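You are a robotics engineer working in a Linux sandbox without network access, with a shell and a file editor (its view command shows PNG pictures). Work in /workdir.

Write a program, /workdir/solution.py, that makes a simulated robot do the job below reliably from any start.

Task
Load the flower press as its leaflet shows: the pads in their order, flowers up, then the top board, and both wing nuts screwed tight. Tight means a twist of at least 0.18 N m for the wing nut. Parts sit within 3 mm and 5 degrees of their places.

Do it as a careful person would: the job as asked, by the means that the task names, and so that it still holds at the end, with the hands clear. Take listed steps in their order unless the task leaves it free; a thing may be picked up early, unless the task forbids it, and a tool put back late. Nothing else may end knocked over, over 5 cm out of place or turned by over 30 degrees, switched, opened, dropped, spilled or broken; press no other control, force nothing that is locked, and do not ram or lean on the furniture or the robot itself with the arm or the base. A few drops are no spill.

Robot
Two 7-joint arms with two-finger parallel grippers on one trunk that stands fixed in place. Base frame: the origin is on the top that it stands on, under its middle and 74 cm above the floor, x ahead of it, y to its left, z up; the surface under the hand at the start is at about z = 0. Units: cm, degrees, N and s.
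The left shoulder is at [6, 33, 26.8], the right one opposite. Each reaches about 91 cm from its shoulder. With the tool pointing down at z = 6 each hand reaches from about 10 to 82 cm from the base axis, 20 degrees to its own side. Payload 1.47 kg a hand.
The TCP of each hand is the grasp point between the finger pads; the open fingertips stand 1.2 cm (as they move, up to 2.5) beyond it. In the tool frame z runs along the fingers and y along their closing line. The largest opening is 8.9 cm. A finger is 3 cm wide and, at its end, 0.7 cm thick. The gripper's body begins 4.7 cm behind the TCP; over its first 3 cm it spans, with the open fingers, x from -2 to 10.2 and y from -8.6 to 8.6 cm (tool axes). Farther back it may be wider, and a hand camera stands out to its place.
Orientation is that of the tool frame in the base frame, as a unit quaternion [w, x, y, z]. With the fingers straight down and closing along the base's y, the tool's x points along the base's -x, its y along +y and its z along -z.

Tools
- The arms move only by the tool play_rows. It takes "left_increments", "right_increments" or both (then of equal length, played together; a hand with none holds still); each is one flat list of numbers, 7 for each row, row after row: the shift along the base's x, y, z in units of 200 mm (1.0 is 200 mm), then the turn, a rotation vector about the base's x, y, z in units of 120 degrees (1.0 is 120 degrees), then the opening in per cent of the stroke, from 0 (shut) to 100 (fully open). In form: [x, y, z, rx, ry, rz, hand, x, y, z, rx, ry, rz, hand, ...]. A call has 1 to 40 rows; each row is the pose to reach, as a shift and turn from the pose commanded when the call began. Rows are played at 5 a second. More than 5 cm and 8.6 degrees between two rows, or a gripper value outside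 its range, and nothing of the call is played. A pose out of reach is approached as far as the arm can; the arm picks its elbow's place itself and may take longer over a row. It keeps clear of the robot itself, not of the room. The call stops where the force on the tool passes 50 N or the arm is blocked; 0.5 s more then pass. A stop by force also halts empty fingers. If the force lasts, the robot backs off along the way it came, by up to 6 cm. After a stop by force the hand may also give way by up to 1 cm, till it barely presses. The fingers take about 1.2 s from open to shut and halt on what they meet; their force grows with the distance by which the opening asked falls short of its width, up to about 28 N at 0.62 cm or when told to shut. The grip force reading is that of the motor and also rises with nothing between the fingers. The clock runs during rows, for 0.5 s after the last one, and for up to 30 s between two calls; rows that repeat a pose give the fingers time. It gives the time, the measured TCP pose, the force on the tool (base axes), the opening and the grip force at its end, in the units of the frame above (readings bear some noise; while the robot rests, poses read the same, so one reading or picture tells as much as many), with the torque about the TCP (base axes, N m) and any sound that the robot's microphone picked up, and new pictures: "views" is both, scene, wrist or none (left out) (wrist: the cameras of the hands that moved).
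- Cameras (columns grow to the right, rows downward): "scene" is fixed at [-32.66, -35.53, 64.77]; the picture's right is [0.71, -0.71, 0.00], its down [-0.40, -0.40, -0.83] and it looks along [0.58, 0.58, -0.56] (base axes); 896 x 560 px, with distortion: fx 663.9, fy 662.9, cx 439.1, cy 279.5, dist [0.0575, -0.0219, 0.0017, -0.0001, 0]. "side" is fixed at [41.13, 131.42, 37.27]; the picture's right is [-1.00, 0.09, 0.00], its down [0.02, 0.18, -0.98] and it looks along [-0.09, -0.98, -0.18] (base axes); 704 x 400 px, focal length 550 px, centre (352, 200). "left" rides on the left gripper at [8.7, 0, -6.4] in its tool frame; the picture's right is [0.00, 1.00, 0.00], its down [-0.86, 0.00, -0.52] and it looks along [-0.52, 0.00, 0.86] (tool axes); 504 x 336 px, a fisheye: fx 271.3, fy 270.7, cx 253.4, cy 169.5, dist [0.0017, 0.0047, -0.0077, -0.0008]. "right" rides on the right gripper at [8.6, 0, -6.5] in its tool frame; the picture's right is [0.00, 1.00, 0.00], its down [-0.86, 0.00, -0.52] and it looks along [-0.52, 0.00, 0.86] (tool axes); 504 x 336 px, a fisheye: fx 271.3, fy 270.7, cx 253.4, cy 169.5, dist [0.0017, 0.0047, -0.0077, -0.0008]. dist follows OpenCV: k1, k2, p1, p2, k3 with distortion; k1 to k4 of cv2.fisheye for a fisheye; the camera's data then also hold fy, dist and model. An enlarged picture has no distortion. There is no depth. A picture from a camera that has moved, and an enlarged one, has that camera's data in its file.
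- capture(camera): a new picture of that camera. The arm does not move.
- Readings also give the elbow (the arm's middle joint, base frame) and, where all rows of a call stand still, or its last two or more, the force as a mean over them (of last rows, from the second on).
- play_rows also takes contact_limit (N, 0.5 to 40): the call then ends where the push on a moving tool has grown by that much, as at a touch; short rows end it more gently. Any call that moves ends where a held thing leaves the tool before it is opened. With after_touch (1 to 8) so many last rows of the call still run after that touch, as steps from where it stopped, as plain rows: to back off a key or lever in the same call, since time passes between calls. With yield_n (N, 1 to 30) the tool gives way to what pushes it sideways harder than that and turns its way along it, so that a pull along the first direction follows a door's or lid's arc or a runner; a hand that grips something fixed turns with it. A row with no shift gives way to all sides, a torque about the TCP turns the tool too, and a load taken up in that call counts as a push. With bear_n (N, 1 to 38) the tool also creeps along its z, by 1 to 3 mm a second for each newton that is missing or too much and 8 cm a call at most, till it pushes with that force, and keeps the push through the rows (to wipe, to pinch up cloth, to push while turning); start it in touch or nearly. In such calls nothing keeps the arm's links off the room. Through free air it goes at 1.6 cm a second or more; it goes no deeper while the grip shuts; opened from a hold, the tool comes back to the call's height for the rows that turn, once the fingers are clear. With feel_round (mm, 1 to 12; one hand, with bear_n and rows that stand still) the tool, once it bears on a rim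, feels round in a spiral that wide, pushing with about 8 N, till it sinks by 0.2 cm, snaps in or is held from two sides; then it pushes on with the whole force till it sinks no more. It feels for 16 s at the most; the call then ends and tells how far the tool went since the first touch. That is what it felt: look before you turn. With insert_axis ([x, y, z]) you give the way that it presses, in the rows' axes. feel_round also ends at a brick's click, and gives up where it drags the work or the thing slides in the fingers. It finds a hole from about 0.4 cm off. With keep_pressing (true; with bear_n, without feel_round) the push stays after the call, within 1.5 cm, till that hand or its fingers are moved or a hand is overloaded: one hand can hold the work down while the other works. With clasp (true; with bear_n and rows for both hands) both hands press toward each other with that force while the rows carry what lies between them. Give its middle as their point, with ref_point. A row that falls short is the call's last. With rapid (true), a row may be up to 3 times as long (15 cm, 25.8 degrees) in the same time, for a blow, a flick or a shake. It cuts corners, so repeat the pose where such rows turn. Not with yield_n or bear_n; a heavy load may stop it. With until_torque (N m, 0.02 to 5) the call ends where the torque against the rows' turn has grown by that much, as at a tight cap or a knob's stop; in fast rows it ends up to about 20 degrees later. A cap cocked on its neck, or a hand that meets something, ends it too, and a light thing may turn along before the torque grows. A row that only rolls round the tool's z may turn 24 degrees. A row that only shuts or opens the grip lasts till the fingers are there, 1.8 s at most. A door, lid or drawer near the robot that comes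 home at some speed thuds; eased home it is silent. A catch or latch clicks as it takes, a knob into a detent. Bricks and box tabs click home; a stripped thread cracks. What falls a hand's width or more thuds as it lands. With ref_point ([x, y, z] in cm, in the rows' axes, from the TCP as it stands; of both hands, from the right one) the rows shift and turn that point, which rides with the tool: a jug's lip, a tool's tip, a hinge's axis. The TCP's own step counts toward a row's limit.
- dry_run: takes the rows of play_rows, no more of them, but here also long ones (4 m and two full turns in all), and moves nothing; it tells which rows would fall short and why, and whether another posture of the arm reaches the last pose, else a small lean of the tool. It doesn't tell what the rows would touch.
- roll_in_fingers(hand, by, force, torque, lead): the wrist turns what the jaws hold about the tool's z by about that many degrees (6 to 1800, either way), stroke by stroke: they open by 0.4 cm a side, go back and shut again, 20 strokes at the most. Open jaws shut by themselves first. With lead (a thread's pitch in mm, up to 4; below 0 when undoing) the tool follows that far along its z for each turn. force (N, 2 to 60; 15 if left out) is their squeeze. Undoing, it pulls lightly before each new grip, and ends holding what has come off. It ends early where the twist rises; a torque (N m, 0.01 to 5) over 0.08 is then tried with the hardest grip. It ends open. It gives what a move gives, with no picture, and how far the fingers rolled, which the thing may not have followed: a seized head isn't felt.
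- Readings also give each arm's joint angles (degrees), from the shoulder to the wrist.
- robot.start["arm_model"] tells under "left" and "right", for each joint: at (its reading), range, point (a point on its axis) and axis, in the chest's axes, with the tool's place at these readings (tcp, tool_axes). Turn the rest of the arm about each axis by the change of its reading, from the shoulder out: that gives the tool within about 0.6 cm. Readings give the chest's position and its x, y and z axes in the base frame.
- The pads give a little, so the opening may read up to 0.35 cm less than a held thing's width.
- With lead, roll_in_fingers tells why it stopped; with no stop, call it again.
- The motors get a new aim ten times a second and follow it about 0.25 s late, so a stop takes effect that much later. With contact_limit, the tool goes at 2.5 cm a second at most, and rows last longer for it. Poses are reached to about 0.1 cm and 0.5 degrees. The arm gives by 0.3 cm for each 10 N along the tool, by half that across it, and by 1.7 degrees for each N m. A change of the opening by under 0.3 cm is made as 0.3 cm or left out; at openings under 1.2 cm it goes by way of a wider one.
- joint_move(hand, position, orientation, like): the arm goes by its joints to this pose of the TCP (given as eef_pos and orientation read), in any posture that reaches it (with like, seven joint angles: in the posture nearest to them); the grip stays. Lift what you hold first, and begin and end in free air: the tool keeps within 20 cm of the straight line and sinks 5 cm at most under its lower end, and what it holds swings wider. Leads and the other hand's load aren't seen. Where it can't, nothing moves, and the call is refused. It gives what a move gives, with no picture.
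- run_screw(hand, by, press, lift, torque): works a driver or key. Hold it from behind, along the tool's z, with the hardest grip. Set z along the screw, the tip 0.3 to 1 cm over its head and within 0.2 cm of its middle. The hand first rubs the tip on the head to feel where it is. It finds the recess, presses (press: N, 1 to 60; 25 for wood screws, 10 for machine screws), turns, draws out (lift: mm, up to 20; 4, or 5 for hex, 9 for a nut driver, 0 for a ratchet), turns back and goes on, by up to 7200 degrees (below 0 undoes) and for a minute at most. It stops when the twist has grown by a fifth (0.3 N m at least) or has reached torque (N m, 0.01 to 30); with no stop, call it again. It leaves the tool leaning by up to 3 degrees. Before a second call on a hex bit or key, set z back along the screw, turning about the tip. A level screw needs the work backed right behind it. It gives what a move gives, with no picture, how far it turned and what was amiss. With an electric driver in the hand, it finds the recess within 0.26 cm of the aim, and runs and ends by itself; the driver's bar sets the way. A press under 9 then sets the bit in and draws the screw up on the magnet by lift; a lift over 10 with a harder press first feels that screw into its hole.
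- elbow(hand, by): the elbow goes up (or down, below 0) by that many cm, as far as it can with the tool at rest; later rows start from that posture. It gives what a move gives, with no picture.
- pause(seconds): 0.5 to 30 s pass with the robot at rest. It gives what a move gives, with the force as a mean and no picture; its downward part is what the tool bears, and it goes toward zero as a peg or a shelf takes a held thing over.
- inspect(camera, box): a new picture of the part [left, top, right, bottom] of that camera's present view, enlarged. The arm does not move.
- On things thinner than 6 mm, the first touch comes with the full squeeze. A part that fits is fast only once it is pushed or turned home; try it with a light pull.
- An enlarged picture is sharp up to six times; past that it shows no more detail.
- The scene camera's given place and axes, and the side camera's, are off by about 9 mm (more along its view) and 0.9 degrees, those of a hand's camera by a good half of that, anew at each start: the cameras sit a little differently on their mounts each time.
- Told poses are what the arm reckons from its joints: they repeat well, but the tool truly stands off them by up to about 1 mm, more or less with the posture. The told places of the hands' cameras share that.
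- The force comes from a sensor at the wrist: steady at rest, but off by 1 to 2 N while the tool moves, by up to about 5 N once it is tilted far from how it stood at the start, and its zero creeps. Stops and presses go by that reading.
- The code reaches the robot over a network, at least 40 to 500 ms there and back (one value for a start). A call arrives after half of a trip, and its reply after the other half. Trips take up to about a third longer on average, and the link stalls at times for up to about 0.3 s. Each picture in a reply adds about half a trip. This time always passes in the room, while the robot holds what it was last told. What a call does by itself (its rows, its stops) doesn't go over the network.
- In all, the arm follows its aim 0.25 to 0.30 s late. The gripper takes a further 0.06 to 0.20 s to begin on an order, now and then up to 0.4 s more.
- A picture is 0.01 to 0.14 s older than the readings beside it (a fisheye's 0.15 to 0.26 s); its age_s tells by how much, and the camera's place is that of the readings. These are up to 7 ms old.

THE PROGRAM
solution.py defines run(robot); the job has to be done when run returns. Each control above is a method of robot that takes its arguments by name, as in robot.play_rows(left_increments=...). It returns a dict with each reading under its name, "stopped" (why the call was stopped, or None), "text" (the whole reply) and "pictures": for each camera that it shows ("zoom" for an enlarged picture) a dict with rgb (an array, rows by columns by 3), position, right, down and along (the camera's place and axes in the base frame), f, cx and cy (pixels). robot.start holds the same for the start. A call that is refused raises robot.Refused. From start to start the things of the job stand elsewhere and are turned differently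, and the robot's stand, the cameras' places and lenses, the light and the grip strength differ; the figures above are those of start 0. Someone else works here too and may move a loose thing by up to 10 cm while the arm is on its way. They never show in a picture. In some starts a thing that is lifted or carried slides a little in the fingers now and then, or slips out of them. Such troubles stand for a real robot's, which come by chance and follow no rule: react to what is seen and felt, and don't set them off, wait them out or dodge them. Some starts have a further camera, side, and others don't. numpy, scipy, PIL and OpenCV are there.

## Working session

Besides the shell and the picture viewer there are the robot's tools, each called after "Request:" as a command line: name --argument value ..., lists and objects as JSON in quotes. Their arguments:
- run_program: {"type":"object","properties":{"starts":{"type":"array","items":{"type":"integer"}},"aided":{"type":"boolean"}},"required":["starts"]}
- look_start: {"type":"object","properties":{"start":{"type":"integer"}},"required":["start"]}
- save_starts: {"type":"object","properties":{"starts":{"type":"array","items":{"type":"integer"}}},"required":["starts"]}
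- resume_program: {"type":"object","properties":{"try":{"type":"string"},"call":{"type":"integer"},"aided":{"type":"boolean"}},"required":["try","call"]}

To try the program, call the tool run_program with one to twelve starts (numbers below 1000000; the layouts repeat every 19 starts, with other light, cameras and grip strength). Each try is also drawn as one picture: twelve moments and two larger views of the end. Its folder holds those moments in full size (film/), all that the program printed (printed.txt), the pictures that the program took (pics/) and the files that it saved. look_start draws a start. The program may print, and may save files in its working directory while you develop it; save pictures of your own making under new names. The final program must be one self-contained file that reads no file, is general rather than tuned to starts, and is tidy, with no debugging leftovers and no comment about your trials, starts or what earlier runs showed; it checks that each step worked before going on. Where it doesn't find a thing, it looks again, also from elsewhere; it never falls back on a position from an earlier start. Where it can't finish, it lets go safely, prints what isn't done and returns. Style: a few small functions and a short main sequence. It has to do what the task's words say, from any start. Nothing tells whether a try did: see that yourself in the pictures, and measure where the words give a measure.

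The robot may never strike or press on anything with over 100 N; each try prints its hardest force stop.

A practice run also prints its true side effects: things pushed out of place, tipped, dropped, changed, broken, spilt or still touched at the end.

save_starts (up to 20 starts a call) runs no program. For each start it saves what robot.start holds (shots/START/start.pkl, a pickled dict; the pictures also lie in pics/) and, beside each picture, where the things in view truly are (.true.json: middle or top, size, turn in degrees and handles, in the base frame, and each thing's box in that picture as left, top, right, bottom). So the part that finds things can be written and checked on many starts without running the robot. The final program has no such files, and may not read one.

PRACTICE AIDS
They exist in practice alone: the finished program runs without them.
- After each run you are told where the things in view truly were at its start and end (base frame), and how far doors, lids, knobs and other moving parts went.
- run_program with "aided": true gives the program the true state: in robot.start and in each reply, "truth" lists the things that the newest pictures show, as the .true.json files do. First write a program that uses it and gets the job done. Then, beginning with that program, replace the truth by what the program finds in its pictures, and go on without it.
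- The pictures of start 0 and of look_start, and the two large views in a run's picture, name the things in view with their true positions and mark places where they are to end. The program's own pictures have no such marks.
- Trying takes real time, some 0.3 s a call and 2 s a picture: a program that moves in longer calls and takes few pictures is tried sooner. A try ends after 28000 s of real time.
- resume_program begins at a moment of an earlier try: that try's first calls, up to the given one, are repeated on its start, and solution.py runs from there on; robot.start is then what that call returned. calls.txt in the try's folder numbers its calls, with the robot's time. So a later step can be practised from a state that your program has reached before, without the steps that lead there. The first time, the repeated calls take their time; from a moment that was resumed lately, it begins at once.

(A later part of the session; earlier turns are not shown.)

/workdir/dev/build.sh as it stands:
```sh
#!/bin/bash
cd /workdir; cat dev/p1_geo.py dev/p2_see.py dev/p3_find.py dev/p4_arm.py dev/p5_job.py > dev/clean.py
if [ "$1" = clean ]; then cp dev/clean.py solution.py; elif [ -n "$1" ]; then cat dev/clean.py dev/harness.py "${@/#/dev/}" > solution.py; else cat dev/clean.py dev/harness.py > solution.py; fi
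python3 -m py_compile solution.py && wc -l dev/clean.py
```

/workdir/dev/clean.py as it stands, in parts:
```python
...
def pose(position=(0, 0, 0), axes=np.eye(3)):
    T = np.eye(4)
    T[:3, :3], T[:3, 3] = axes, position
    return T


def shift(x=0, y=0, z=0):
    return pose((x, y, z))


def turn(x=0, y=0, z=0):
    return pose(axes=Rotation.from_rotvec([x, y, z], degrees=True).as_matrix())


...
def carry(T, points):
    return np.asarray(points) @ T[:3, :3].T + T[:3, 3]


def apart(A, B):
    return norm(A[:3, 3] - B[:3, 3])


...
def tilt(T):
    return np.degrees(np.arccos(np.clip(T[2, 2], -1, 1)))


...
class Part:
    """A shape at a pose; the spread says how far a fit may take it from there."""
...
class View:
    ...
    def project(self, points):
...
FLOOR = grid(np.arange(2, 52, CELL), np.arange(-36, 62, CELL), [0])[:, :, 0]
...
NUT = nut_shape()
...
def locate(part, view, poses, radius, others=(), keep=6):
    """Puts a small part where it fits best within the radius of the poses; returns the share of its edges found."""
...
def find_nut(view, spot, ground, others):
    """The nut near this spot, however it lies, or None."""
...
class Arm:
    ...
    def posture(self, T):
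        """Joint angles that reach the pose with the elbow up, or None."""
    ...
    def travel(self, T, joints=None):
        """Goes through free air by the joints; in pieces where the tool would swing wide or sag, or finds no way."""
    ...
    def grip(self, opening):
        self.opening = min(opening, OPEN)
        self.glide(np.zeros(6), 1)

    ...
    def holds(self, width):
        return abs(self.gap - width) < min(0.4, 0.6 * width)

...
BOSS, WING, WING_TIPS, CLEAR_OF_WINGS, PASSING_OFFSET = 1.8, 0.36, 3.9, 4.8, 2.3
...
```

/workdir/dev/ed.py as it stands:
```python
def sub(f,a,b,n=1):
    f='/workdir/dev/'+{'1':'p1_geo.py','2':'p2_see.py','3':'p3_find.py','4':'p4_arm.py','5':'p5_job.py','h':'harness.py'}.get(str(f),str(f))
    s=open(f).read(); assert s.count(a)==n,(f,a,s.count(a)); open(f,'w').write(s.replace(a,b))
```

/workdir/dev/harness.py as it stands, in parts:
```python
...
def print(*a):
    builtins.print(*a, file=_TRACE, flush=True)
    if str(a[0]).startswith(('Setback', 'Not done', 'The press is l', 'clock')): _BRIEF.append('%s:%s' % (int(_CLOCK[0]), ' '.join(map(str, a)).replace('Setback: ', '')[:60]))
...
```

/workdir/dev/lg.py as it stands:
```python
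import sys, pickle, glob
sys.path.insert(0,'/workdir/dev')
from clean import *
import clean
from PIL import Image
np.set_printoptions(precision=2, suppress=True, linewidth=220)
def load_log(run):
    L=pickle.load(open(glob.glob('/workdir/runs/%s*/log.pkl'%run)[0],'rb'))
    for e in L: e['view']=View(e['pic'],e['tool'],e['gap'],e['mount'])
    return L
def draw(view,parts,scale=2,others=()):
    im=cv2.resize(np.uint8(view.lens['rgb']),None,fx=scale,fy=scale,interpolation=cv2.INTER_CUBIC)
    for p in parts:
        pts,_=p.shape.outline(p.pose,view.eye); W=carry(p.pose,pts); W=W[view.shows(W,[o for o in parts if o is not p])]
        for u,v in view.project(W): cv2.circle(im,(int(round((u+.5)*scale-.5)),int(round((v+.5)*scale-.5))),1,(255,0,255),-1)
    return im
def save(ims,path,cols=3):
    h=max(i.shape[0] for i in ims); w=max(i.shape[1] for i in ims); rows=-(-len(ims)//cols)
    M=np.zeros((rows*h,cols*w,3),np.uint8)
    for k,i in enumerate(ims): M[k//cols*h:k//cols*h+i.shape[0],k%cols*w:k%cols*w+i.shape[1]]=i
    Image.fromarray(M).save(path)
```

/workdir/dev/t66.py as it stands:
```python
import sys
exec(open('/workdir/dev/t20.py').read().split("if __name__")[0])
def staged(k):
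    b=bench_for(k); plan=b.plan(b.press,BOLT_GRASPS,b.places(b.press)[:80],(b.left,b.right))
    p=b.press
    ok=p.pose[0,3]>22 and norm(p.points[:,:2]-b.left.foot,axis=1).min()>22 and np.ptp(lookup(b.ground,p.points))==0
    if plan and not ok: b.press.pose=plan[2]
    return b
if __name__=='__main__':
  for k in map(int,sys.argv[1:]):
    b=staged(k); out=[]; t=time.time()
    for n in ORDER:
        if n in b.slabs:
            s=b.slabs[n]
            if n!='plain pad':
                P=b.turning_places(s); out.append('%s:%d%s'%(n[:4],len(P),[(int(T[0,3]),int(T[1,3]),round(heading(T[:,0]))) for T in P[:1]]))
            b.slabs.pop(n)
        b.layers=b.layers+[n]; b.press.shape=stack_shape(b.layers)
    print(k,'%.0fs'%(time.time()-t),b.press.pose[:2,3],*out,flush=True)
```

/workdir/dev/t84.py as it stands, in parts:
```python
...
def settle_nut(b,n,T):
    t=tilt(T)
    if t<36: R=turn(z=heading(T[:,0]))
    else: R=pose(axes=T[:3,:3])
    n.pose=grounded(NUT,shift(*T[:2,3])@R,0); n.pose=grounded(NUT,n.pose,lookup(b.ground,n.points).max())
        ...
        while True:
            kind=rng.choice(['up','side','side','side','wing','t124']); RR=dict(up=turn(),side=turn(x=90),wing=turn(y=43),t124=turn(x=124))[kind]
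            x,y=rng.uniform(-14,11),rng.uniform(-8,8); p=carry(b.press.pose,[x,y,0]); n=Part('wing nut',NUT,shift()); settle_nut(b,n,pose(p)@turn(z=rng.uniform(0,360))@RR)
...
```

```bash
cd /workdir/dev; grep "RESULT\|Setback" ../runs/059_start114/trace.txt | cut -c1-200
```

```text
Setback: the left arm finds no way
Setback: the left arm finds no way
RESULT (0.76, 2.7, 0) roll 13 z 2.52 close 2.67 -> tilt 0 at 2.3
Setback: the left arm finds no way
RESULT (0.76, 0, 0) roll -12 z 2.52 close 3.79 rise 3.79 travel 3.79 put 3.79 z -0.11 -> tilt 0 at 2.9
Setback: the left arm finds no way
Setback: stopped in row 4 (left hand): the held thing left the tool; the commanded pose is now the measured one
RESULT (0.45, 0, 0) roll -13 z 2.84 close 3.79 rise 3.79 travel 3.79 put 1.72 z -0.21 -> tilt 0 at 3.6
RESULT (0.76, 2.7, 0) roll -14 z 2.54 close 3.79 rise 3.79 travel 3.79 put 3.79 z -0.08 -> tilt 0 at 2.6
RESULT (0.76, 0, 0) roll 11 z 2.49 close 1.72 rise 1.72 travel 1.72 put 1.72 z -0.04 -> tilt 0 at 4.0
RESULT (0.45, 0, 0) roll 10 z 2.76 close 1.92 rise 1.92 travel 1.76 put 1.76 z -0.17 -> tilt 0 at 3.4
Setback: the left arm finds no way
Setback: the left arm fell short: stopped (left hand): the held thing left the tool; the commanded pose is now the measured one
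RESULT (0.76, 2.7, 0) roll -13 z 2.47 close 3.79 rise 3.79 travel! 3.79 put 3.79 z 0.95 -> tilt 0 at 1.7
RESULT (0.76, 0, 0) roll 8 z 2.52 close 1.76 rise 1.76 travel 1.72 put 1.72 z -0.04 -> tilt 0 at 3.8
Setback: stopped in row 4 (left hand): the held thing left the tool; the commanded pose is now the measured one
Setback: stopped in row 4 (left hand): the held thing left the tool; the commanded pose is now the measured one
RESULT (0.45, 0, 0) roll 12 z 2.80 close 1.92 rise 1.76 travel! 0.00 -> tilt 124 at 0.1
Setback: the left arm fell short: stopped (left hand): the held thing left the tool; the commanded pose is now the measured one
RESULT (0.76, 2.7, 0) roll -12 z 2.54 close 3.79 rise 3.79 travel 3.79 put 3.79 z -0.10 -> tilt 0 at 3.0
Setback: the left arm finds no way
Setback: the left arm finds no way
Setback: the left arm finds no way
Setback: stopped in row 4 (left hand): the held thing left the tool; the commanded pose is now the measured one
Setback: the left arm fell short: stopped (left hand): the held thing left the tool; the commanded pose is now the measured one
RESULT (0.76, 0, 0) roll -12 z 2.49 close 3.79 rise 3.79 travel 3.77 put 3.77 z -0.09 -> tilt 0 at 4.0
Setback: stopped in row 4 (left hand): the held thing left the tool; the commanded pose is now the measured one
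RESULT (0.45, 0, 0) roll 12 z 2.83 close 1.92 rise 1.88 travel 1.76 put 1.76 z -0.21 -> tilt 0 at 4.1
Setback: the left arm finds no way
Setback: stopped in row 4 (left hand): the held thing left the tool; the commanded pose is now the measured one
Setback: the left arm finds no way
RESULT (0.76, 2.7, 0) roll 9 z 2.57 close 3.77 rise 3.77 travel! 2.67 -> tilt 90 at 2.1
RESULT (0.76, 0, 0) roll 8 z 2.50 close 3.77 rise 3.77 travel 3.77 put 1.68 z -0.06 -> tilt 0 at 3.1
Setback: the left arm fell short: stopped (left hand): the held thing left the tool; the commanded pose is now the measured one
RESULT (0.45, 0, 0) roll 12 z 2.87 close 1.88 rise 1.76 travel 1.76 put 1.76 z -0.19 -> tilt 0 at 4.8
```

```bash
cd /workdir/dev; grep -B1 "! refused" ../runs/059_start114/trace.txt | cut -c1-420 | head -40; grep -h "! refused" ../runs/05[0-7]*/trace.txt | cut -c1-330 | head -20
```

```text
   . 838.4 l move<rise [29.21  4.58 14.03] yaw 24 lean 2 F [ 0.2  0.1 -0.4] Mz -0.03 gap 1.81 J [ 49 -12   1 145   3  48  72]  
   ! refused left travel<<module> [29.  9.  8.] joint_move was refused: it found no way there; nothing moved
--
   . 869.8 l move<rise [29.33  4.38 14.01] yaw 23 lean 2 F [0.4 0.  0. ] Mz -0.02 gap 1.81 J [ 45 -11   5 144   4  48  70]  
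   ! refused left travel<<module> [29.  9.  8.] joint_move was refused: it found no way there; nothing moved
--
   . 957.1 l move<rise [31.49 10.04 13.99] yaw 45 lean 1 F [ 0.6  0.3 -0.1] Mz -0.02 gap 1.81 J [ 44 -18  -2 151  -1  46  88]  
   ! refused left travel<<module> [29.  9.  8.] joint_move was refused: it found no way there; nothing moved
--
   . 1053.4 l move<rise [29.94  6.09 13.99] yaw 117 lean 2 F [ 0.6  0.2 -0.1] Mz -0.03 gap 1.81 J [ 47 -15   1 148   1  45 164]  
   ! refused left travel<<module> [29.  9.  8.] joint_move was refused: it found no way there; nothing moved
--
   . 1370.1 l move<rise [29.35  5.3  13.97] yaw 29 lean 0 F [ 0.7  0.1 -0.2] Mz -0.03 gap 1.81 J [ 46 -13   4 146   2  47  78]  
   ! refused left travel<<module> [29.  9.  8.] joint_move was refused: it found no way there; nothing moved
--
   . 1481.2 l move<rise<_quiet<_try [29.79 10.31  8.03] yaw 268 lean 0 F [0.9 0.  0. ] Mz -0.04 gap 3.79 J [ 44 -11   0 157   0  34 -48]  
   ! refused left travel<_quiet<_try [27.07  4.37  8.  ] joint_move was refused: it found no way there; nothing moved
   ! refused left travel<_quiet<_try [27.07  4.37  8.  ] joint_move was refused: it found no way there; nothing moved
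--
   . 1854.3 l move<rise [27.95  6.28 13.99] yaw 66 lean 2 F [1.  0.2 0.1] Mz -0.03 gap 1.81 J [ 47 -18   3 151   2  45 114]  
   ! refused left travel<<module> [29.  9.  8.] joint_move was refused: it found no way there; nothing moved
--
   . 1887.0 l move<rise [28.06  6.13 13.98] yaw 66 lean 2 F [ 0.7  0.  -0.4] Mz -0.02 gap 1.81 J [ 49 -17   1 151   2  45 115]  
   ! refused left travel<<module> [29.  9.  8.] joint_move was refused: it found no way there; nothing moved
--
   . 1920.5 l move<rise [28.31  5.97 14.06] yaw 66 lean 2 F [ 1.1 -0.5  0.5] Mz -0.02 gap 1.81 J [ 46 -17   4 150   3  45 114]  
   ! refused left travel<<module> [29.  9.  8.] joint_move was refused: it found no way there; nothing moved
--
   . 2122.5 l move<rise [31.4  10.14 13.99] yaw 28 lean 2 F [1.4 0.1 0. ] Mz -0.01 gap 1.81 J [ 39 -17   2 150   3  48  67]  
   ! refused left travel<<module> [29.  9.  8.] joint_move was refused: it found no way there; nothing moved
--
   . 2176.1 l move<rise [31.41  9.89 14.04] yaw 34 lean 2 F [ 1.4  0.  -0.2] Mz -0.01 gap 1.81 J [ 40 -17   2 150   3  48  73]  
   ! refused left travel<<module> [29.  9.  8.] joint_move was refused: it found no way there; nothing moved
   ! refused left travel<travel<grip_nut<tighten [ 26.53 -20.72  17.  ] joint_move was refused: it found no way there; nothing moved
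   ! refused left travel<travel<travel<grip_nut [ 26.53 -20.72  17.  ] joint_move was refused: it found no way there; nothing moved
   ! refused left travel<travel<travel<travel [ 26.53 -20.72  17.  ] joint_move was refused: it found no way there; nothing moved
   ! refused left travel<travel<grip_nut<tighten [ 26.37 -20.74  17.  ] joint_move was refused: it found no way there; nothing moved
   ! refused left travel<travel<travel<grip_nut [ 26.37 -20.74  17.  ] joint_move was refused: it found no way there; nothing moved
   ! refused left travel<travel<travel<travel [ 26.37 -20.74  17.  ] joint_move was refused: it found no way there; nothing moved
   ! refused left travel<travel<survey [24.79 41.99 26.  ] joint_move was refused: it found no way there; nothing moved
   ! refused left travel<travel<travel<survey [24.79 41.99 26.  ] joint_move was refused: it found no way there; nothing moved
```

```bash
cd /workdir/dev; cat > e76.py <<'EOF'
from ed import sub
sub(4,'''    def travel(self, T, joints=None):''','''    def travel(self, T, joints=None, splits=3):''')
sub(4,"divisible = apart(self.tool, T) > 12 and self.posture(halfway) is not None","divisible = splits > 0 and self.posture(halfway) is not None")
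sub(4,'''            self.travel(halfway)
            self.travel(T, joints)''','''            self.travel(halfway, None, splits - 1)
            self.travel(T, joints, splits - 1)''')
sub(4,"self.grip(width - 1 if width > 3 else 0)","self.grip(width - 1 if width > WING_TIPS else 0)")
sub(4,'''        return abs(self.gap - width) < min(0.4, 0.6 * width)
''','''        """Whether the gap is this width. A nut taken by the tips of its wings may roll onto its boss."""
        return abs(self.gap - width) < min(0.4, 0.6 * width) or (width == WING_TIPS and self.holds(BOSS))
''')
sub(4,"1.8, 0.36, 3.9, 4.8, 2.3","1.8, 0.36, 3.8, 4.8, 2.3")
sub(4,"WING_TIPS - 0.2, 0.76)","WING_TIPS, 0.76)")
EOF
python3 e76.py; ./build.sh; cat > t88.py <<'EOF'
from lg import *
import time
rows=[]
for run in ('057','059','053_start109','053_start101'):
  L=load_log(run)
  for i,e in enumerate(L):
    if not e['tag'].startswith(('look<look_at<find_nuts','look<look_at<_see','look<grip_nut')) or e['pic'].get('model')=='fisheye' or not e['truth']: continue
    v=e['view']; c=np.array(v.image.shape[1::-1])/2
    ts=[t for t in e['truth'] if t['name']=='wing nut' and norm(v.project(np.array(t['centre'],float))-c)<c[0]*.5]
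    if not ts: continue
    t=ts[0]
    if t['tilt']<170 and i%4: continue
    spot=np.array(t['centre'],float)+[.3,-.2,.1]; out=[]
    for turns in ([turn(z=a) for a in range(0,180,6)],[turn(z=a)@turn(x=180) for a in range(0,180,6)]):
        nut=Part('n',NUT,pose(spot)); s=locate(nut,v,[pose(spot)@T@shift(z=-1) for T in turns],1.6,(),10); out.append('%.2f t%d dz %.1f'%(s,tilt(nut.pose),carry(nut.pose,[0,0,1.1])[2]-t['centre'][2]))
    print(run,i,'true tilt',t['tilt'],'z',t['centre'][2],*out,sep='  ',flush=True)
EOF
python3 t88.py
```

```text
1372 dev/clean.py
057  16  true tilt  90  z  0.9  0.40 t2 dz -0.3  0.37 t179 dz -0.6
057  32  true tilt  0  z  7.7  0.94 t1 dz 0.4  0.68 t178 dz -0.7
057  52  true tilt  0  z  1.1  0.85 t0 dz 0.1  0.64 t177 dz -1.0
057  68  true tilt  0  z  7.7  0.94 t1 dz 0.3  0.69 t179 dz -0.8
057  88  true tilt  90  z  0.9  0.40 t1 dz -0.4  0.42 t171 dz -0.3
057  104  true tilt  0  z  7.7  0.93 t1 dz 0.4  0.67 t178 dz -0.8
057  124  true tilt  90  z  0.9  0.35 t3 dz 0.3  0.39 t176 dz -0.9
057  140  true tilt  0  z  7.7  0.92 t1 dz 0.3  0.72 t179 dz -0.9
057  160  true tilt  90  z  1.7  0.43 t14 dz 0.2  0.38 t172 dz 0.1
057  169  true tilt  180  z  1.9  0.65 t3 dz 1.1  0.85 t176 dz 0.1
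057  176  true tilt  0  z  7.7  0.91 t1 dz 0.3  0.68 t178 dz -0.7
057  178  true tilt  180  z  1.9  0.64 t2 dz 1.0  0.91 t177 dz 0.1
057  187  true tilt  180  z  1.9  0.69 t3 dz 1.1  0.92 t176 dz -0.1
057  196  true tilt  90  z  0.9  0.39 t7 dz 0.4  0.39 t174 dz 0.0
057  204  true tilt  90  z  0.9  0.42 t1 dz 0.4  0.38 t173 dz 0.2
057  228  true tilt  0  z  7.7  0.93 t1 dz 0.4  0.70 t179 dz -0.7
059  12  true tilt  0  z  1.9  0.94 t0 dz 0.2  0.76 t178 dz -1.1
059  32  true tilt  0  z  1.9  0.95 t1 dz 0.3  0.71 t179 dz -0.9
059  40  true tilt  0  z  1.9  0.96 t1 dz 0.3  0.79 t178 dz -1.0
059  48  true tilt  0  z  1.9  0.88 t0 dz 0.2  0.70 t177 dz -0.8
059  56  true tilt  0  z  1.9  0.93 t0 dz 0.3  0.69 t179 dz -0.9
059  64  true tilt  0  z  1.9  0.93 t0 dz 0.2  0.71 t179 dz -0.9
059  72  true tilt  0  z  1.9  0.94 t0 dz 0.0  0.74 t179 dz -1.0
059  78  true tilt  180  z  1.9  0.69 t2 dz 1.1  0.96 t179 dz 0.2
059  81  true tilt  180  z  1.9  0.71 t2 dz 1.0  0.93 t178 dz -0.1
059  84  true tilt  90  z  1.7  0.40 t5 dz -0.1  0.36 t176 dz -0.1
059  92  true tilt  90  z  1.7  0.40 t2 dz 0.0  0.40 t175 dz -0.3
059  100  true tilt  0  z  1.9  0.94 t1 dz -0.1  0.74 t179 dz -1.0
059  112  true tilt  90  z  1.7  0.35 t2 dz -0.0  0.35 t176 dz 0.0
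059  120  true tilt  90  z  1.7  0.40 t6 dz -0.4  0.46 t173 dz 0.0
059  128  true tilt  0  z  1.9  0.93 t1 dz 0.0  0.75 t179 dz -1.1
059  140  true tilt  124  z  1.6  0.56 t12 dz 0.7  0.66 t166 dz -0.4
059  148  true tilt  0  z  1.9  0.95 t1 dz 0.3  0.68 t179 dz -1.0
059  156  true tilt  0  z  1.9  0.94 t0 dz 0.2  0.74 t177 dz -0.9
059  168  true tilt  0  z  1.9  0.93 t0 dz -0.0  0.73 t179 dz -1.0
059  176  true tilt  90  z  1.7  0.38 t2 dz -0.3  0.35 t178 dz -0.4
059  184  true tilt  0  z  1.9  0.90 t1 dz 0.0  0.73 t177 dz -1.1
053_start109  60  true tilt  90  z  0.9  0.37 t5 dz 0.7  0.43 t175 dz -0.2
053_start109  84  true tilt  0  z  7.7  0.93 t1 dz 0.1  0.74 t178 dz -1.0
053_start109  108  true tilt  0  z  8.5  0.98 t0 dz 0.2  0.70 t179 dz -1.1
053_start101  48  true tilt  0  z  7.7  0.94 t0 dz -0.0  0.77 t178 dz -1.2
053_start101  56  true tilt  0  z  8.3  0.90 t0 dz 0.3  0.64 t176 dz -0.9
```

```bash
cd /workdir/dev; cat > e77.py <<'EOF'
from ed import sub
sub(3,"    for turns in (upright, tipped):","    for turns in (upright, [T @ turn(x=180) for T in upright], tipped):")
sub(3,"if found[-1][0] > 0.66:","if found[-1][0] > 0.8:")
EOF
python3 e77.py; ./build.sh; sed "s/rng.choice(\['up','side','side','side','wing','t124'\])/'down'/; s/dict(up=turn(),/dict(down=turn(x=180),/; s/    else: R=pose(axes=T\[:3,:3\])/    elif t<110: R=turn(z=heading(T[:,2])+90)@turn(x=90)\n    else: R=pose(axes=T[:3,:3])/" t84.py > t89.py; OMP_NUM_THREADS=1 python3 t89.py 3 3 0 2 5 8 11 14 17 | cut -c1-120
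cat > t90.py <<'EOF'
# find_nut on all logged zooms of nuts and of false spots
from lg import *
import time,collections
bad=0;n=0
for run in sys.argv[1:]:
  L=load_log(run)
  for i,e in enumerate(L):
    if not e['tag'].startswith(('look<look_at<find_nuts','look<look_at<_see','look<grip_nut')) or e['pic'].get('model')=='fisheye' or not e['truth']: continue
    v=e['view']; c=np.array(v.image.shape[1::-1])/2
    ts=[t for t in e['truth'] if t['name']=='wing nut' and norm(v.project(np.array(t['centre'],float))-c)<c[0]*.5]
    if not ts: continue
    t=ts[0]
    if t['tilt']==0 and i%3: continue
    spot=np.array(t['centre'],float)+[.3,-.2,.1]; n+=1
    nut=find_nut(v,spot,np.zeros(FLOOR.shape[:2])+(0.8 if 1.5<t['centre'][2]<2.2 else 0),[])
    if not nut or abs(tilt(nut.pose)-t['tilt'])>10 or norm(carry(nut.pose,[0,0,1.1])-t['centre'])>.7:
        bad+=1; print(run,i,t['tilt'],t['centre'],nut and (int(tilt(nut.pose)),carry(nut.pose,[0,0,1.1])-t['centre']),flush=True)
print(bad,'of',n)
EOF
(OMP_NUM_THREADS=1 python3 t90.py 057 053_start109 053_start101 > o1.txt & OMP_NUM_THREADS=1 python3 t90.py 059 053_start78 053_start88 053_start104 053_start105 >o2.txt; wait); cat o1.txt o2.txt
```

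```text
1372 dev/clean.py
0 [ 28. -23.] y-59 down -8.1 4.8 l90 l24 OK 7s 
0 [ 28. -23.] y-59 down 4.4 -6.2 l180 l90 l24 OK 18s 
0 [ 28. -23.] y-59 down 5.3 -7.5 l180 l90 l24 OK 22s 
2 [ 32. -24.] y0 down -11.7 2.6 l180 l90 l24 OK 18s 
2 [ 32. -24.] y0 down 4.1 -4.5 pushl16 l180 l90 l24 OK 19s 
2 [ 32. -24.] y0 down 3.1 5.1 pushl16 l179 l90 l24 OK 28s 
5 [ 34. -21.] y0 down 8.0 -6.4 l180 l90 l24 OK 19s 
5 [ 34. -21.] y0 down -2.0 -5.7 l180 l90 l24 OK 17s 
5 [ 34. -21.] y0 down 7.8 -3.6 l180 l90 l24 OK 17s 
8 [ 30. -11.] y0 down 1.3 -4.9 l90 l24 OK 2s 
8 [ 30. -11.] y0 down -8.9 5.6 l90 l24 OK 6s 
8 [ 30. -11.] y0 down 5.7 4.6 pushl16 l90 l24 OK 8s 
11 [ 34. -24.] y30 down -11.9 -4.9 l180 l90 l24 OK 20s 
11 [ 34. -24.] y30 down -10.8 -3.3 l180 l90 l24 OK 17s 
11 [ 34. -24.] y30 down -0.1 -4.8 pushl16 l179 l90 l24 OK 20s 
14 [ 34. -14.] y0 down -4.2 -7.7 l90 l24 OK 7s 
14 [ 34. -14.] y0 down -0.3 6.7 l90 l24 OK 6s 
14 [ 34. -14.] y0 down 9.7 5.5 l90 l24 OK 9s 
17 [30.  4.] y0 down 6.5 -3.9 slidel16 l90 l24 OK 16s 
17 [ 32. -12.] y0 down -11.8 -5.3 l90 l24 OK 5s 
17 [ 32. -12.] y0 down 9.3 -4.1 l180 l90 l24 OK 18s 
0 of 21
0 of 40
0 of 51
```

```bash
cd /workdir/dev; ./build.sh clean; awk 'length>122' clean.py; python3 -m pyflakes clean.py 2>&1 | head; mkdir -p bak60; cp p[1-5]_*.py bak60/; grep -n "open(\|pickle\|truth" ../solution.py
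```

```text
1372 dev/clean.py
python3.13: No module named pyflakes
```

Request:
run_program --starts '[124,125,126,127,128,129,130,131,132,133,134,135]'

```text
start 124: the program ran to its end; ended at 957 s after 452 calls; force stops 0; side effects: none; picture: runs/060_start124/film.png
truly, at the start (base frame, cm): press base middle [22.9, 28.0, 4.8], turned -91.0 degrees; buttercup pad middle [38.0, 17.1, 1.3], turned -1.0 degrees; cornflower pad middle [38.7, 44.1, 1.3], turned -1.0 degrees; dog rose pad middle [38.2, 26.1, 1.3], turned -1.0 degrees; plain pad middle [38.4, 35.1, 1.3], turned -1.0 degrees; top board middle [35.9, 2.4, 1.3], turned 124.0 degrees; wing nut middle [24.2, 9.8, 1.9], turned -175.0 degrees; wing nut middle [23.0, -1.9, 1.1], turned 78.0 degrees; leaflet middle [60.4, 27.9, 13.3], turned -90.0 degrees; craft board middle [33.3, 26.6, 0.4], turned -91.0 degrees; welcome sign middle [66.7, -11.4, 2.5], turned -90.0 degrees
truly, at the end (base frame, cm): press base middle [34.0, -0.1, 4.0], turned -2.0 degrees; buttercup pad middle [34.0, -0.1, 2.0], turned -2.0 degrees; cornflower pad middle [34.1, -0.1, 2.9], turned -2.0 degrees; dog rose pad middle [34.1, -0.1, 3.8], turned -2.0 degrees; plain pad middle [34.1, -0.1, 4.7], turned -2.0 degrees; top board middle [34.0, -0.1, 5.8], turned -2.0 degrees; wing nut middle [41.4, -0.3, 7.5], turned 93.0 degrees; wing nut middle [26.6, 0.2, 7.5], turned -56.0 degrees; craft board middle [33.3, 26.6, 0.4], turned -91.0 degrees; leaflet middle [60.4, 27.9, 13.3], turned -90.0 degrees; welcome sign middle [66.7, -11.4, 2.5], turned -90.0 degrees
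The press is loaded and tight.

start 125: the program ran to its end; ended at 920 s after 487 calls; force stops 0; side effects: none; picture: runs/060_start125/film.png
truly, at the start (base frame, cm): press base middle [14.0, 18.5, 4.6], turned 170.0 degrees; buttercup pad middle [33.7, 8.4, 1.3], turned 0.0 degrees; cornflower pad middle [33.7, 35.4, 1.3], turned 0.0 degrees; dog rose pad middle [33.7, 17.4, 1.3], turned 0.0 degrees; plain pad middle [33.7, 26.4, 1.3], turned 0.0 degrees; top board middle [29.7, -7.1, 1.2], turned 78.0 degrees; wing nut middle [42.4, -0.8, 1.9], turned -170.0 degrees; wing nut middle [12.7, -0.7, 1.2], turned 11.0 degrees; leaflet middle [55.4, 17.9, 13.3], turned -90.0 degrees; craft board middle [28.8, 17.8, 0.4], turned -90.0 degrees; welcome sign middle [61.7, -21.4, 2.5], turned -90.0 degrees
truly, at the end (base frame, cm): press base middle [30.3, 4.0, 4.8], turned 176.0 degrees; buttercup pad middle [30.3, 4.1, 2.8], turned -4.0 degrees; cornflower pad middle [30.3, 4.1, 3.7], turned -3.0 degrees; dog rose pad middle [30.3, 4.1, 4.6], turned -4.0 degrees; plain pad middle [30.3, 4.1, 5.5], turned -4.0 degrees; top board middle [30.3, 4.1, 6.6], turned -4.0 degrees; wing nut middle [22.9, 4.5, 8.3], turned 84.0 degrees; wing nut middle [37.7, 3.6, 8.3], turned -114.0 degrees; craft board middle [28.8, 17.8, 0.4], turned -90.0 degrees; leaflet middle [55.4, 17.9, 13.3], turned -90.0 degrees; welcome sign middle [61.7, -21.4, 2.5], turned -90.0 degrees
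The press is loaded and tight.

start 126: the program ran to its end; ended at 1410 s after 640 calls; force stops 0; side effects: none; picture: runs/060_start126/film.png
truly, at the start (base frame, cm): press base middle [13.1, 18.4, 4.6], turned -11.0 degrees; buttercup pad middle [32.8, 9.0, 1.3], turned -1.0 degrees; cornflower pad middle [33.4, 36.0, 1.3], turned -1.0 degrees; dog rose pad middle [33.0, 18.0, 1.3], turned -1.0 degrees; plain pad middle [33.2, 27.0, 1.3], turned -1.0 degrees; top board middle [33.7, -3.1, 1.4], turned 7.0 degrees; wing nut middle [18.5, 10.0, 1.9], turned 36.0 degrees; wing nut middle [17.6, -9.0, 1.1], turned 57.0 degrees; leaflet middle [55.4, 17.9, 13.3], turned -90.0 degrees; craft board middle [28.1, 18.5, 0.4], turned -91.0 degrees; welcome sign middle [61.7, -21.4, 2.5], turned -90.0 degrees
truly, at the end (base frame, cm): press base middle [30.0, 3.9, 4.8], turned -2.0 degrees; buttercup pad middle [30.1, 4.0, 2.8], turned -2.0 degrees; cornflower pad middle [30.1, 4.0, 3.7], turned -2.0 degrees; dog rose pad middle [30.1, 4.0, 4.6], turned -2.0 degrees; plain pad middle [30.1, 4.0, 5.5], turned -2.0 degrees; top board middle [30.1, 4.0, 6.6], turned -2.0 degrees; wing nut middle [37.4, 3.7, 8.3], turned -91.0 degrees; wing nut middle [22.6, 4.2, 8.3], turned -61.0 degrees; craft board middle [28.1, 18.5, 0.4], turned -91.0 degrees; leaflet middle [55.4, 17.9, 13.3], turned -90.0 degrees; welcome sign middle [61.7, -21.4, 2.5], turned -90.0 degrees
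Setback: the press is not to be seen as it should be
Setback: the left arm fell short: stopped (left hand): the held thing left the tool; the commanded pose is now the measured one
Setback: the left arm fell short: stopped (left hand): the held thing left the tool; the commanded pose is now the measured one
The press is loaded and tight.

start 127: the program ran to its end; ended at 854 s after 443 calls; force stops 0; side effects: none; picture: runs/060_start127/film.png
truly, at the start (base frame, cm): press base middle [19.4, 14.3, 4.8], turned -75.0 degrees; buttercup pad middle [38.7, 13.4, 1.3], turned 0.0 degrees; cornflower pad middle [38.7, 40.4, 1.3], turned 0.0 degrees; dog rose pad middle [38.7, 22.4, 1.3], turned 0.0 degrees; plain pad middle [38.7, 31.4, 1.3], turned 0.0 degrees; top board middle [38.7, 4.4, 1.4], turned 0.0 degrees; wing nut middle [27.1, 11.4, 1.9], turned -79.0 degrees; wing nut middle [34.7, -10.4, 1.1], turned -61.0 degrees; leaflet middle [59.8, 23.3, 13.3], turned -90.0 degrees; craft board middle [33.8, 22.8, 0.4], turned -90.0 degrees; welcome sign middle [66.7, -16.4, 2.5], turned -90.0 degrees
truly, at the end (base frame, cm): press base middle [32.2, 4.9, 4.8], turned -3.0 degrees; buttercup pad middle [32.3, 4.8, 2.8], turned -4.0 degrees; cornflower pad middle [32.3, 4.9, 3.7], turned -3.0 degrees; dog rose pad middle [32.2, 4.9, 4.6], turned -3.0 degrees; plain pad middle [32.2, 4.9, 5.5], turned -3.0 degrees; top board middle [32.2, 4.9, 6.6], turned -3.0 degrees; wing nut middle [39.6, 4.4, 8.3], turned 148.0 degrees; wing nut middle [24.9, 5.3, 8.3], turned 178.0 degrees; craft board middle [33.8, 22.8, 0.4], turned -90.0 degrees; leaflet middle [59.8, 23.3, 13.3], turned -90.0 degrees; welcome sign middle [66.7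, -16.4, 2.5], turned -90.0 degrees
The press is loaded and tight.

start 128: the program ran to its end; ended at 1806 s after 933 calls; force stops 0; side effects: none; picture: runs/060_start128/film.png
truly, at the start (base frame, cm): press base middle [18.4, 29.4, 4.8], turned -89.0 degrees; buttercup pad middle [34.0, 19.2, 1.3], turned 1.0 degrees; cornflower pad middle [33.4, 46.2, 1.3], turned 1.0 degrees; dog rose pad middle [33.8, 28.2, 1.3], turned 1.0 degrees; plain pad middle [33.6, 37.2, 1.3], turned 1.0 degrees; top board middle [30.9, 3.3, 1.2], turned 37.0 degrees; wing nut middle [13.0, 6.4, 1.1], turned -44.0 degrees; wing nut middle [13.5, 12.4, 1.4], turned -179.0 degrees; welcome sign middle [61.7, -11.4, 2.5], turned -90.0 degrees; leaflet middle [55.4, 27.9, 13.3], turned -90.0 degrees; craft board middle [28.9, 28.5, 0.4], turned -89.0 degrees
truly, at the end (base frame, cm): press base middle [32.3, 0.6, 4.0], turned 176.0 degrees; buttercup pad middle [32.2, 0.5, 2.0], turned -4.0 degrees; cornflower pad middle [32.3, 0.6, 2.9], turned -4.0 degrees; dog rose pad middle [32.3, 0.6, 3.8], turned -4.0 degrees; plain pad middle [32.3, 0.6, 4.7], turned -4.0 degrees; top board middle [32.2, 0.6, 5.8], turned -4.0 degrees; wing nut middle [24.9, 1.2, 7.5], turned 81.0 degrees; wing nut middle [39.7, 0.0, 7.5], turned 58.0 degrees; craft board middle [28.9, 28.5, 0.4], turned -89.0 degrees; leaflet middle [55.4, 27.9, 13.3], turned -90.0 degrees; welcome sign middle [61.7, -11.4, 2.5], turned -90.0 degrees
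Setback: stopped in row 4 (left hand): the held thing left the tool; the commanded pose is now the measured one
Setback: stopped in row 4 (left hand): the held thing left the tool; the commanded pose is now the measured one
Setback: the hand met something over the dog rose pad
Setback: stopped in row 4 (left hand): the held thing left the tool; the commanded pose is now the measured one
Setback: stopped in row 4 (left hand): the held thing left the tool; the commanded pose is now the measured one
The press is loaded and tight.

start 129: the program ran to its end; ended at 993 s after 503 calls; force stops 0; side effects: none; picture: runs/060_start129/film.png
truly, at the start (base frame, cm): press base middle [17.6, 33.2, 4.5], turned 98.0 degrees; buttercup pad middle [38.7, 23.4, 1.3], turned 0.0 degrees; cornflower pad middle [38.7, 50.4, 1.3], turned 0.0 degrees; dog rose pad middle [38.7, 32.4, 1.3], turned 0.0 degrees; plain pad middle [38.7, 41.4, 1.3], turned 0.0 degrees; top board middle [37.8, 5.5, 1.1], turned 80.0 degrees; wing nut middle [25.8, 5.9, 1.1], turned -125.0 degrees; wing nut middle [21.1, 19.5, 1.9], turned 73.0 degrees; craft board middle [33.8, 32.8, 0.4], turned -90.0 degrees; leaflet middle [59.9, 31.2, 13.3], turned -90.0 degrees; welcome sign middle [66.7, -6.4, 2.5], turned -90.0 degrees
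truly, at the end (base frame, cm): press base middle [32.2, 4.4, 4.0], turned 179.0 degrees; buttercup pad middle [32.3, 4.4, 2.0], turned -1.0 degrees; cornflower pad middle [32.3, 4.4, 2.9], turned -1.0 degrees; dog rose pad middle [32.3, 4.4, 3.8], turned -1.0 degrees; plain pad middle [32.3, 4.4, 4.7], turned -1.0 degrees; top board middle [32.2, 4.4, 5.8], turned -1.0 degrees; wing nut middle [39.6, 4.3, 7.5], turned 114.0 degrees; wing nut middle [24.8, 4.5, 7.5], turned -62.0 degrees; craft board middle [33.8, 32.8, 0.4], turned -90.0 degrees; leaflet middle [59.9, 31.2, 13.3], turned -90.0 degrees; welcome sign middle [66.7, -6.4, 2.5], turned -90.0 degrees
The press is loaded and tight.

start 130: the program ran to its end; ended at 881 s after 445 calls; force stops 0; side effects: none; picture: runs/060_start130/film.png
truly, at the start (base frame, cm): press base middle [17.9, 19.9, 4.5], turned -175.0 degrees; buttercup pad middle [38.7, 8.4, 1.3], turned 0.0 degrees; cornflower pad middle [38.7, 35.4, 1.3], turned 0.0 degrees; dog rose pad middle [38.7, 17.4, 1.3], turned 0.0 degrees; plain pad middle [38.7, 26.4, 1.3], turned 0.0 degrees; top board middle [38.7, -0.6, 1.4], turned 0.0 degrees; wing nut middle [22.2, 11.2, 1.9], turned -96.0 degrees; wing nut middle [37.3, -11.7, 1.1], turned 171.0 degrees; leaflet middle [60.1, 17.0, 13.3], turned -89.0 degrees; craft board middle [33.8, 17.8, 0.4], turned -90.0 degrees; welcome sign middle [66.7, -21.4, 2.5], turned -90.0 degrees
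truly, at the end (base frame, cm): press base middle [30.7, 3.9, 4.8], turned 176.0 degrees; buttercup pad middle [30.8, 3.9, 2.8], turned -4.0 degrees; cornflower pad middle [30.8, 3.9, 3.7], turned -4.0 degrees; dog rose pad middle [30.7, 3.9, 4.6], turned -4.0 degrees; plain pad middle [30.7, 3.9, 5.5], turned -4.0 degrees; top board middle [30.7, 3.9, 6.6], turned -4.0 degrees; wing nut middle [38.1, 3.4, 8.3], turned 117.0 degrees; wing nut middle [23.3, 4.4, 8.3], turned 146.0 degrees; craft board middle [33.8, 17.8, 0.4], turned -90.0 degrees; leaflet middle [60.1, 17.0, 13.3], turned -89.0 degrees
The press is loaded and tight.

start 131: the program ran to its end; ended at 979 s after 488 calls; force stops 0; side effects: none; picture: runs/060_start131/film.png
truly, at the start (base frame, cm): press base middle [21.4, 34.3, 4.8], turned -92.0 degrees; buttercup pad middle [38.1, 24.0, 1.3], turned 1.0 degrees; cornflower pad middle [37.6, 51.0, 1.3], turned 1.0 degrees; dog rose pad middle [37.9, 33.0, 1.3], turned 1.0 degrees; plain pad middle [37.7, 42.0, 1.3], turned 1.0 degrees; top board middle [31.5, 7.6, 1.2], turned 85.0 degrees; wing nut middle [22.7, 1.5, 1.1], turned 137.0 degrees; wing nut middle [23.4, 9.5, 1.4], turned 72.0 degrees; craft board middle [32.9, 33.3, 0.4], turned -89.0 degrees; leaflet middle [60.4, 32.9, 13.3], turned -90.0 degrees; welcome sign middle [66.7, -6.4, 2.5], turned -90.0 degrees
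truly, at the end (base frame, cm): press base middle [30.2, 3.0, 4.0], turned 178.0 degrees; buttercup pad middle [30.3, 2.9, 2.0], turned -2.0 degrees; cornflower pad middle [30.3, 3.0, 2.9], turned -2.0 degrees; dog rose pad middle [30.3, 3.0, 3.8], turned -2.0 degrees; plain pad middle [30.3, 3.0, 4.7], turned -2.0 degrees; top board middle [30.3, 3.0, 5.8], turned -2.0 degrees; wing nut middle [22.8, 3.3, 7.5], turned -67.0 degrees; wing nut middle [37.6, 2.7, 7.5], turned -91.0 degrees; craft board middle [32.9, 33.3, 0.4], turned -89.0 degrees; welcome sign middle [66.7, -6.4, 2.5], turned -90.0 degrees; leaflet middle [60.4, 32.9, 13.3], turned -90.0 degrees
The press is loaded and tight.

start 132: the program ran to its end; ended at 1078 s after 487 calls; force stops 0; side effects: none; picture: runs/060_start132/film.png
truly, at the start (base frame, cm): press base middle [21.4, 22.5, 4.8], turned -88.0 degrees; buttercup pad middle [37.1, 12.5, 1.3], turned 2.0 degrees; cornflower pad middle [36.2, 39.4, 1.3], turned 2.0 degrees; dog rose pad middle [36.8, 21.4, 1.3], turned 2.0 degrees; plain pad middle [36.5, 30.4, 1.3], turned 2.0 degrees; top board middle [36.0, -5.0, 1.1], turned -123.0 degrees; wing nut middle [20.1, -8.3, 1.1], turned -103.0 degrees; wing nut middle [19.0, 10.0, 1.9], turned -167.0 degrees; craft board middle [31.9, 21.7, 0.4], turned -88.0 degrees; leaflet middle [60.4, 22.9, 13.3], turned -90.0 degrees
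truly, at the end (base frame, cm): press base middle [30.1, 4.1, 4.8], turned 177.0 degrees; buttercup pad middle [30.2, 4.0, 2.8], turned -2.0 degrees; cornflower pad middle [30.2, 4.1, 3.7], turned -3.0 degrees; dog rose pad middle [30.2, 4.1, 4.6], turned -3.0 degrees; plain pad middle [30.2, 4.1, 5.5], turned -3.0 degrees; top board middle [30.2, 4.1, 6.6], turned -3.0 degrees; wing nut middle [37.5, 3.7, 8.3], turned 70.0 degrees; wing nut middle [22.7, 4.4, 8.3], turned 101.0 degrees; craft board middle [31.9, 21.7, 0.4], turned -88.0 degrees; leaflet middle [60.4, 22.9, 13.3], turned -90.0 degrees; welcome sign middle [66.7, -16.4, 2.5], turned -90.0 degrees
Setback: the hand met something over the dog rose pad
The press is loaded and tight.

start 133: the program ran to its end; ended at 1103 s after 474 calls; force stops 0; side effects: none; picture: runs/060_start133/film.png
truly, at the start (base frame, cm): press base middle [18.3, 18.9, 4.8], turned -90.0 degrees; buttercup pad middle [33.7, 8.4, 1.3], turned 0.0 degrees; cornflower pad middle [33.7, 35.4, 1.3], turned 0.0 degrees; dog rose pad middle [33.7, 17.4, 1.3], turned 0.0 degrees; plain pad middle [33.7, 26.4, 1.3], turned 0.0 degrees; top board middle [38.3, -7.7, 1.2], turned -84.0 degrees; wing nut middle [14.6, -11.6, 1.1], turned -155.0 degrees; wing nut middle [22.1, -3.1, 1.9], turned 19.0 degrees; leaflet middle [55.4, 17.9, 13.3], turned -90.0 degrees; welcome sign middle [61.7, -21.4, 2.5], turned -90.0 degrees; craft board middle [28.8, 17.8, 0.4], turned -90.0 degrees
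truly, at the end (base frame, cm): press base middle [30.0, 3.9, 4.8], turned -3.0 degrees; buttercup pad middle [30.0, 3.9, 2.8], turned -4.0 degrees; cornflower pad middle [30.1, 3.9, 3.7], turned -3.0 degrees; dog rose pad middle [29.9, 3.9, 4.6], turned -3.0 degrees; plain pad middle [30.0, 3.9, 5.5], turned -3.0 degrees; top board middle [30.0, 3.8, 6.6], turned -3.0 degrees; wing nut middle [22.6, 4.3, 8.3], turned 176.0 degrees; wing nut middle [37.4, 3.5, 8.3], turned -30.0 degrees; craft board middle [28.8, 17.8, 0.4], turned -90.0 degrees; leaflet middle [55.4, 17.9, 13.3], turned -90.0 degrees; welcome sign middle [61.7, -21.4, 2.5], turned -90.0 degrees
Setback: the hand met something over the dog rose pad
The press is loaded and tight.

start 134: the program ran to its end; ended at 1148 s after 576 calls; force stops 0; side effects: none; picture: runs/060_start134/film.png
truly, at the start (base frame, cm): press base middle [21.5, 30.8, 4.8], turned 76.0 degrees; buttercup pad middle [38.1, 18.9, 1.3], turned 0.0 degrees; cornflower pad middle [38.3, 45.9, 1.3], turned 0.0 degrees; dog rose pad middle [17.8, -1.8, 0.5], turned 170.0 degrees; plain pad middle [38.2, 36.9, 1.3], turned 0.0 degrees; top board middle [38.0, 9.9, 1.4], turned 0.0 degrees; wing nut middle [24.7, 9.6, 1.9], turned -169.0 degrees; wing nut middle [41.2, -3.4, 1.1], turned -62.0 degrees; leaflet middle [60.3, 27.7, 13.3], turned -88.0 degrees; craft board middle [33.2, 28.3, 0.4], turned -90.0 degrees; welcome sign middle [66.7, -11.4, 2.5], turned -90.0 degrees
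truly, at the end (base frame, cm): press base middle [32.1, 1.1, 4.0], turned -2.0 degrees; buttercup pad middle [32.1, 1.1, 2.0], turned -1.0 degrees; cornflower pad middle [32.1, 1.1, 2.9], turned -1.0 degrees; dog rose pad middle [32.1, 1.1, 3.8], turned -1.0 degrees; plain pad middle [32.1, 1.1, 4.7], turned -1.0 degrees; top board middle [32.1, 1.1, 5.8], turned -1.0 degrees; wing nut middle [39.5, 0.9, 7.5], turned 89.0 degrees; wing nut middle [24.7, 1.3, 7.5], turned 121.0 degrees; craft board middle [33.2, 28.3, 0.4], turned -90.0 degrees; leaflet middle [60.3, 27.7, 13.3], turned -88.0 degrees; welcome sign middle [66.7, -11.4, 2.5], turned -90.0 degrees
Setback: the fingers missed the buttercup pad
Setback: the left arm fell short: stopped (left hand): the held thing left the tool; the commanded pose is now the measured one
Setback: the left arm fell short: stopped (left hand): the held thing left the tool; the commanded pose is now the measured one
The press is loaded and tight.

start 135: the program ran to its end; ended at 907 s after 444 calls; force stops 0; side effects: none; picture: runs/060_start135/film.png
truly, at the start (base frame, cm): press base middle [13.0, 17.4, 4.5], turned -35.0 degrees; buttercup pad middle [33.4, 7.9, 1.3], turned -2.0 degrees; cornflower pad middle [34.2, 34.9, 1.3], turned -2.0 degrees; dog rose pad middle [33.7, 16.9, 1.3], turned -2.0 degrees; plain pad middle [33.9, 25.9, 1.3], turned -2.0 degrees; top board middle [36.0, -13.1, 0.6], turned 16.0 degrees; wing nut middle [20.5, -12.5, 1.1], turned -35.0 degrees; wing nut middle [22.3, -0.6, 1.9], turned 74.0 degrees; leaflet middle [55.4, 17.9, 13.3], turned -90.0 degrees; craft board middle [28.7, 17.5, 0.4], turned -92.0 degrees
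truly, at the end (base frame, cm): press base middle [30.2, 4.2, 4.8], turned 180.0 degrees; buttercup pad middle [30.2, 4.1, 2.8], turned -1.0 degrees; cornflower pad middle [30.2, 4.2, 3.7], turned 0.0 degrees; dog rose pad middle [30.2, 4.1, 4.6], turned 0.0 degrees; plain pad middle [30.2, 4.1, 5.5], turned 180.0 degrees; top board middle [30.2, 4.1, 6.6], turned 0.0 degrees; wing nut middle [37.6, 4.1, 8.3], turned 110.0 degrees; wing nut middle [22.8, 4.2, 8.3], turned -67.0 degrees; craft board middle [28.7, 17.5, 0.4], turned -92.0 degrees; leaflet middle [55.4, 17.9, 13.3], turned -90.0 degrees; welcome sign middle [61.7, -21.4, 2.5], turned -90.0 degrees
The press is loaded and tight.
```

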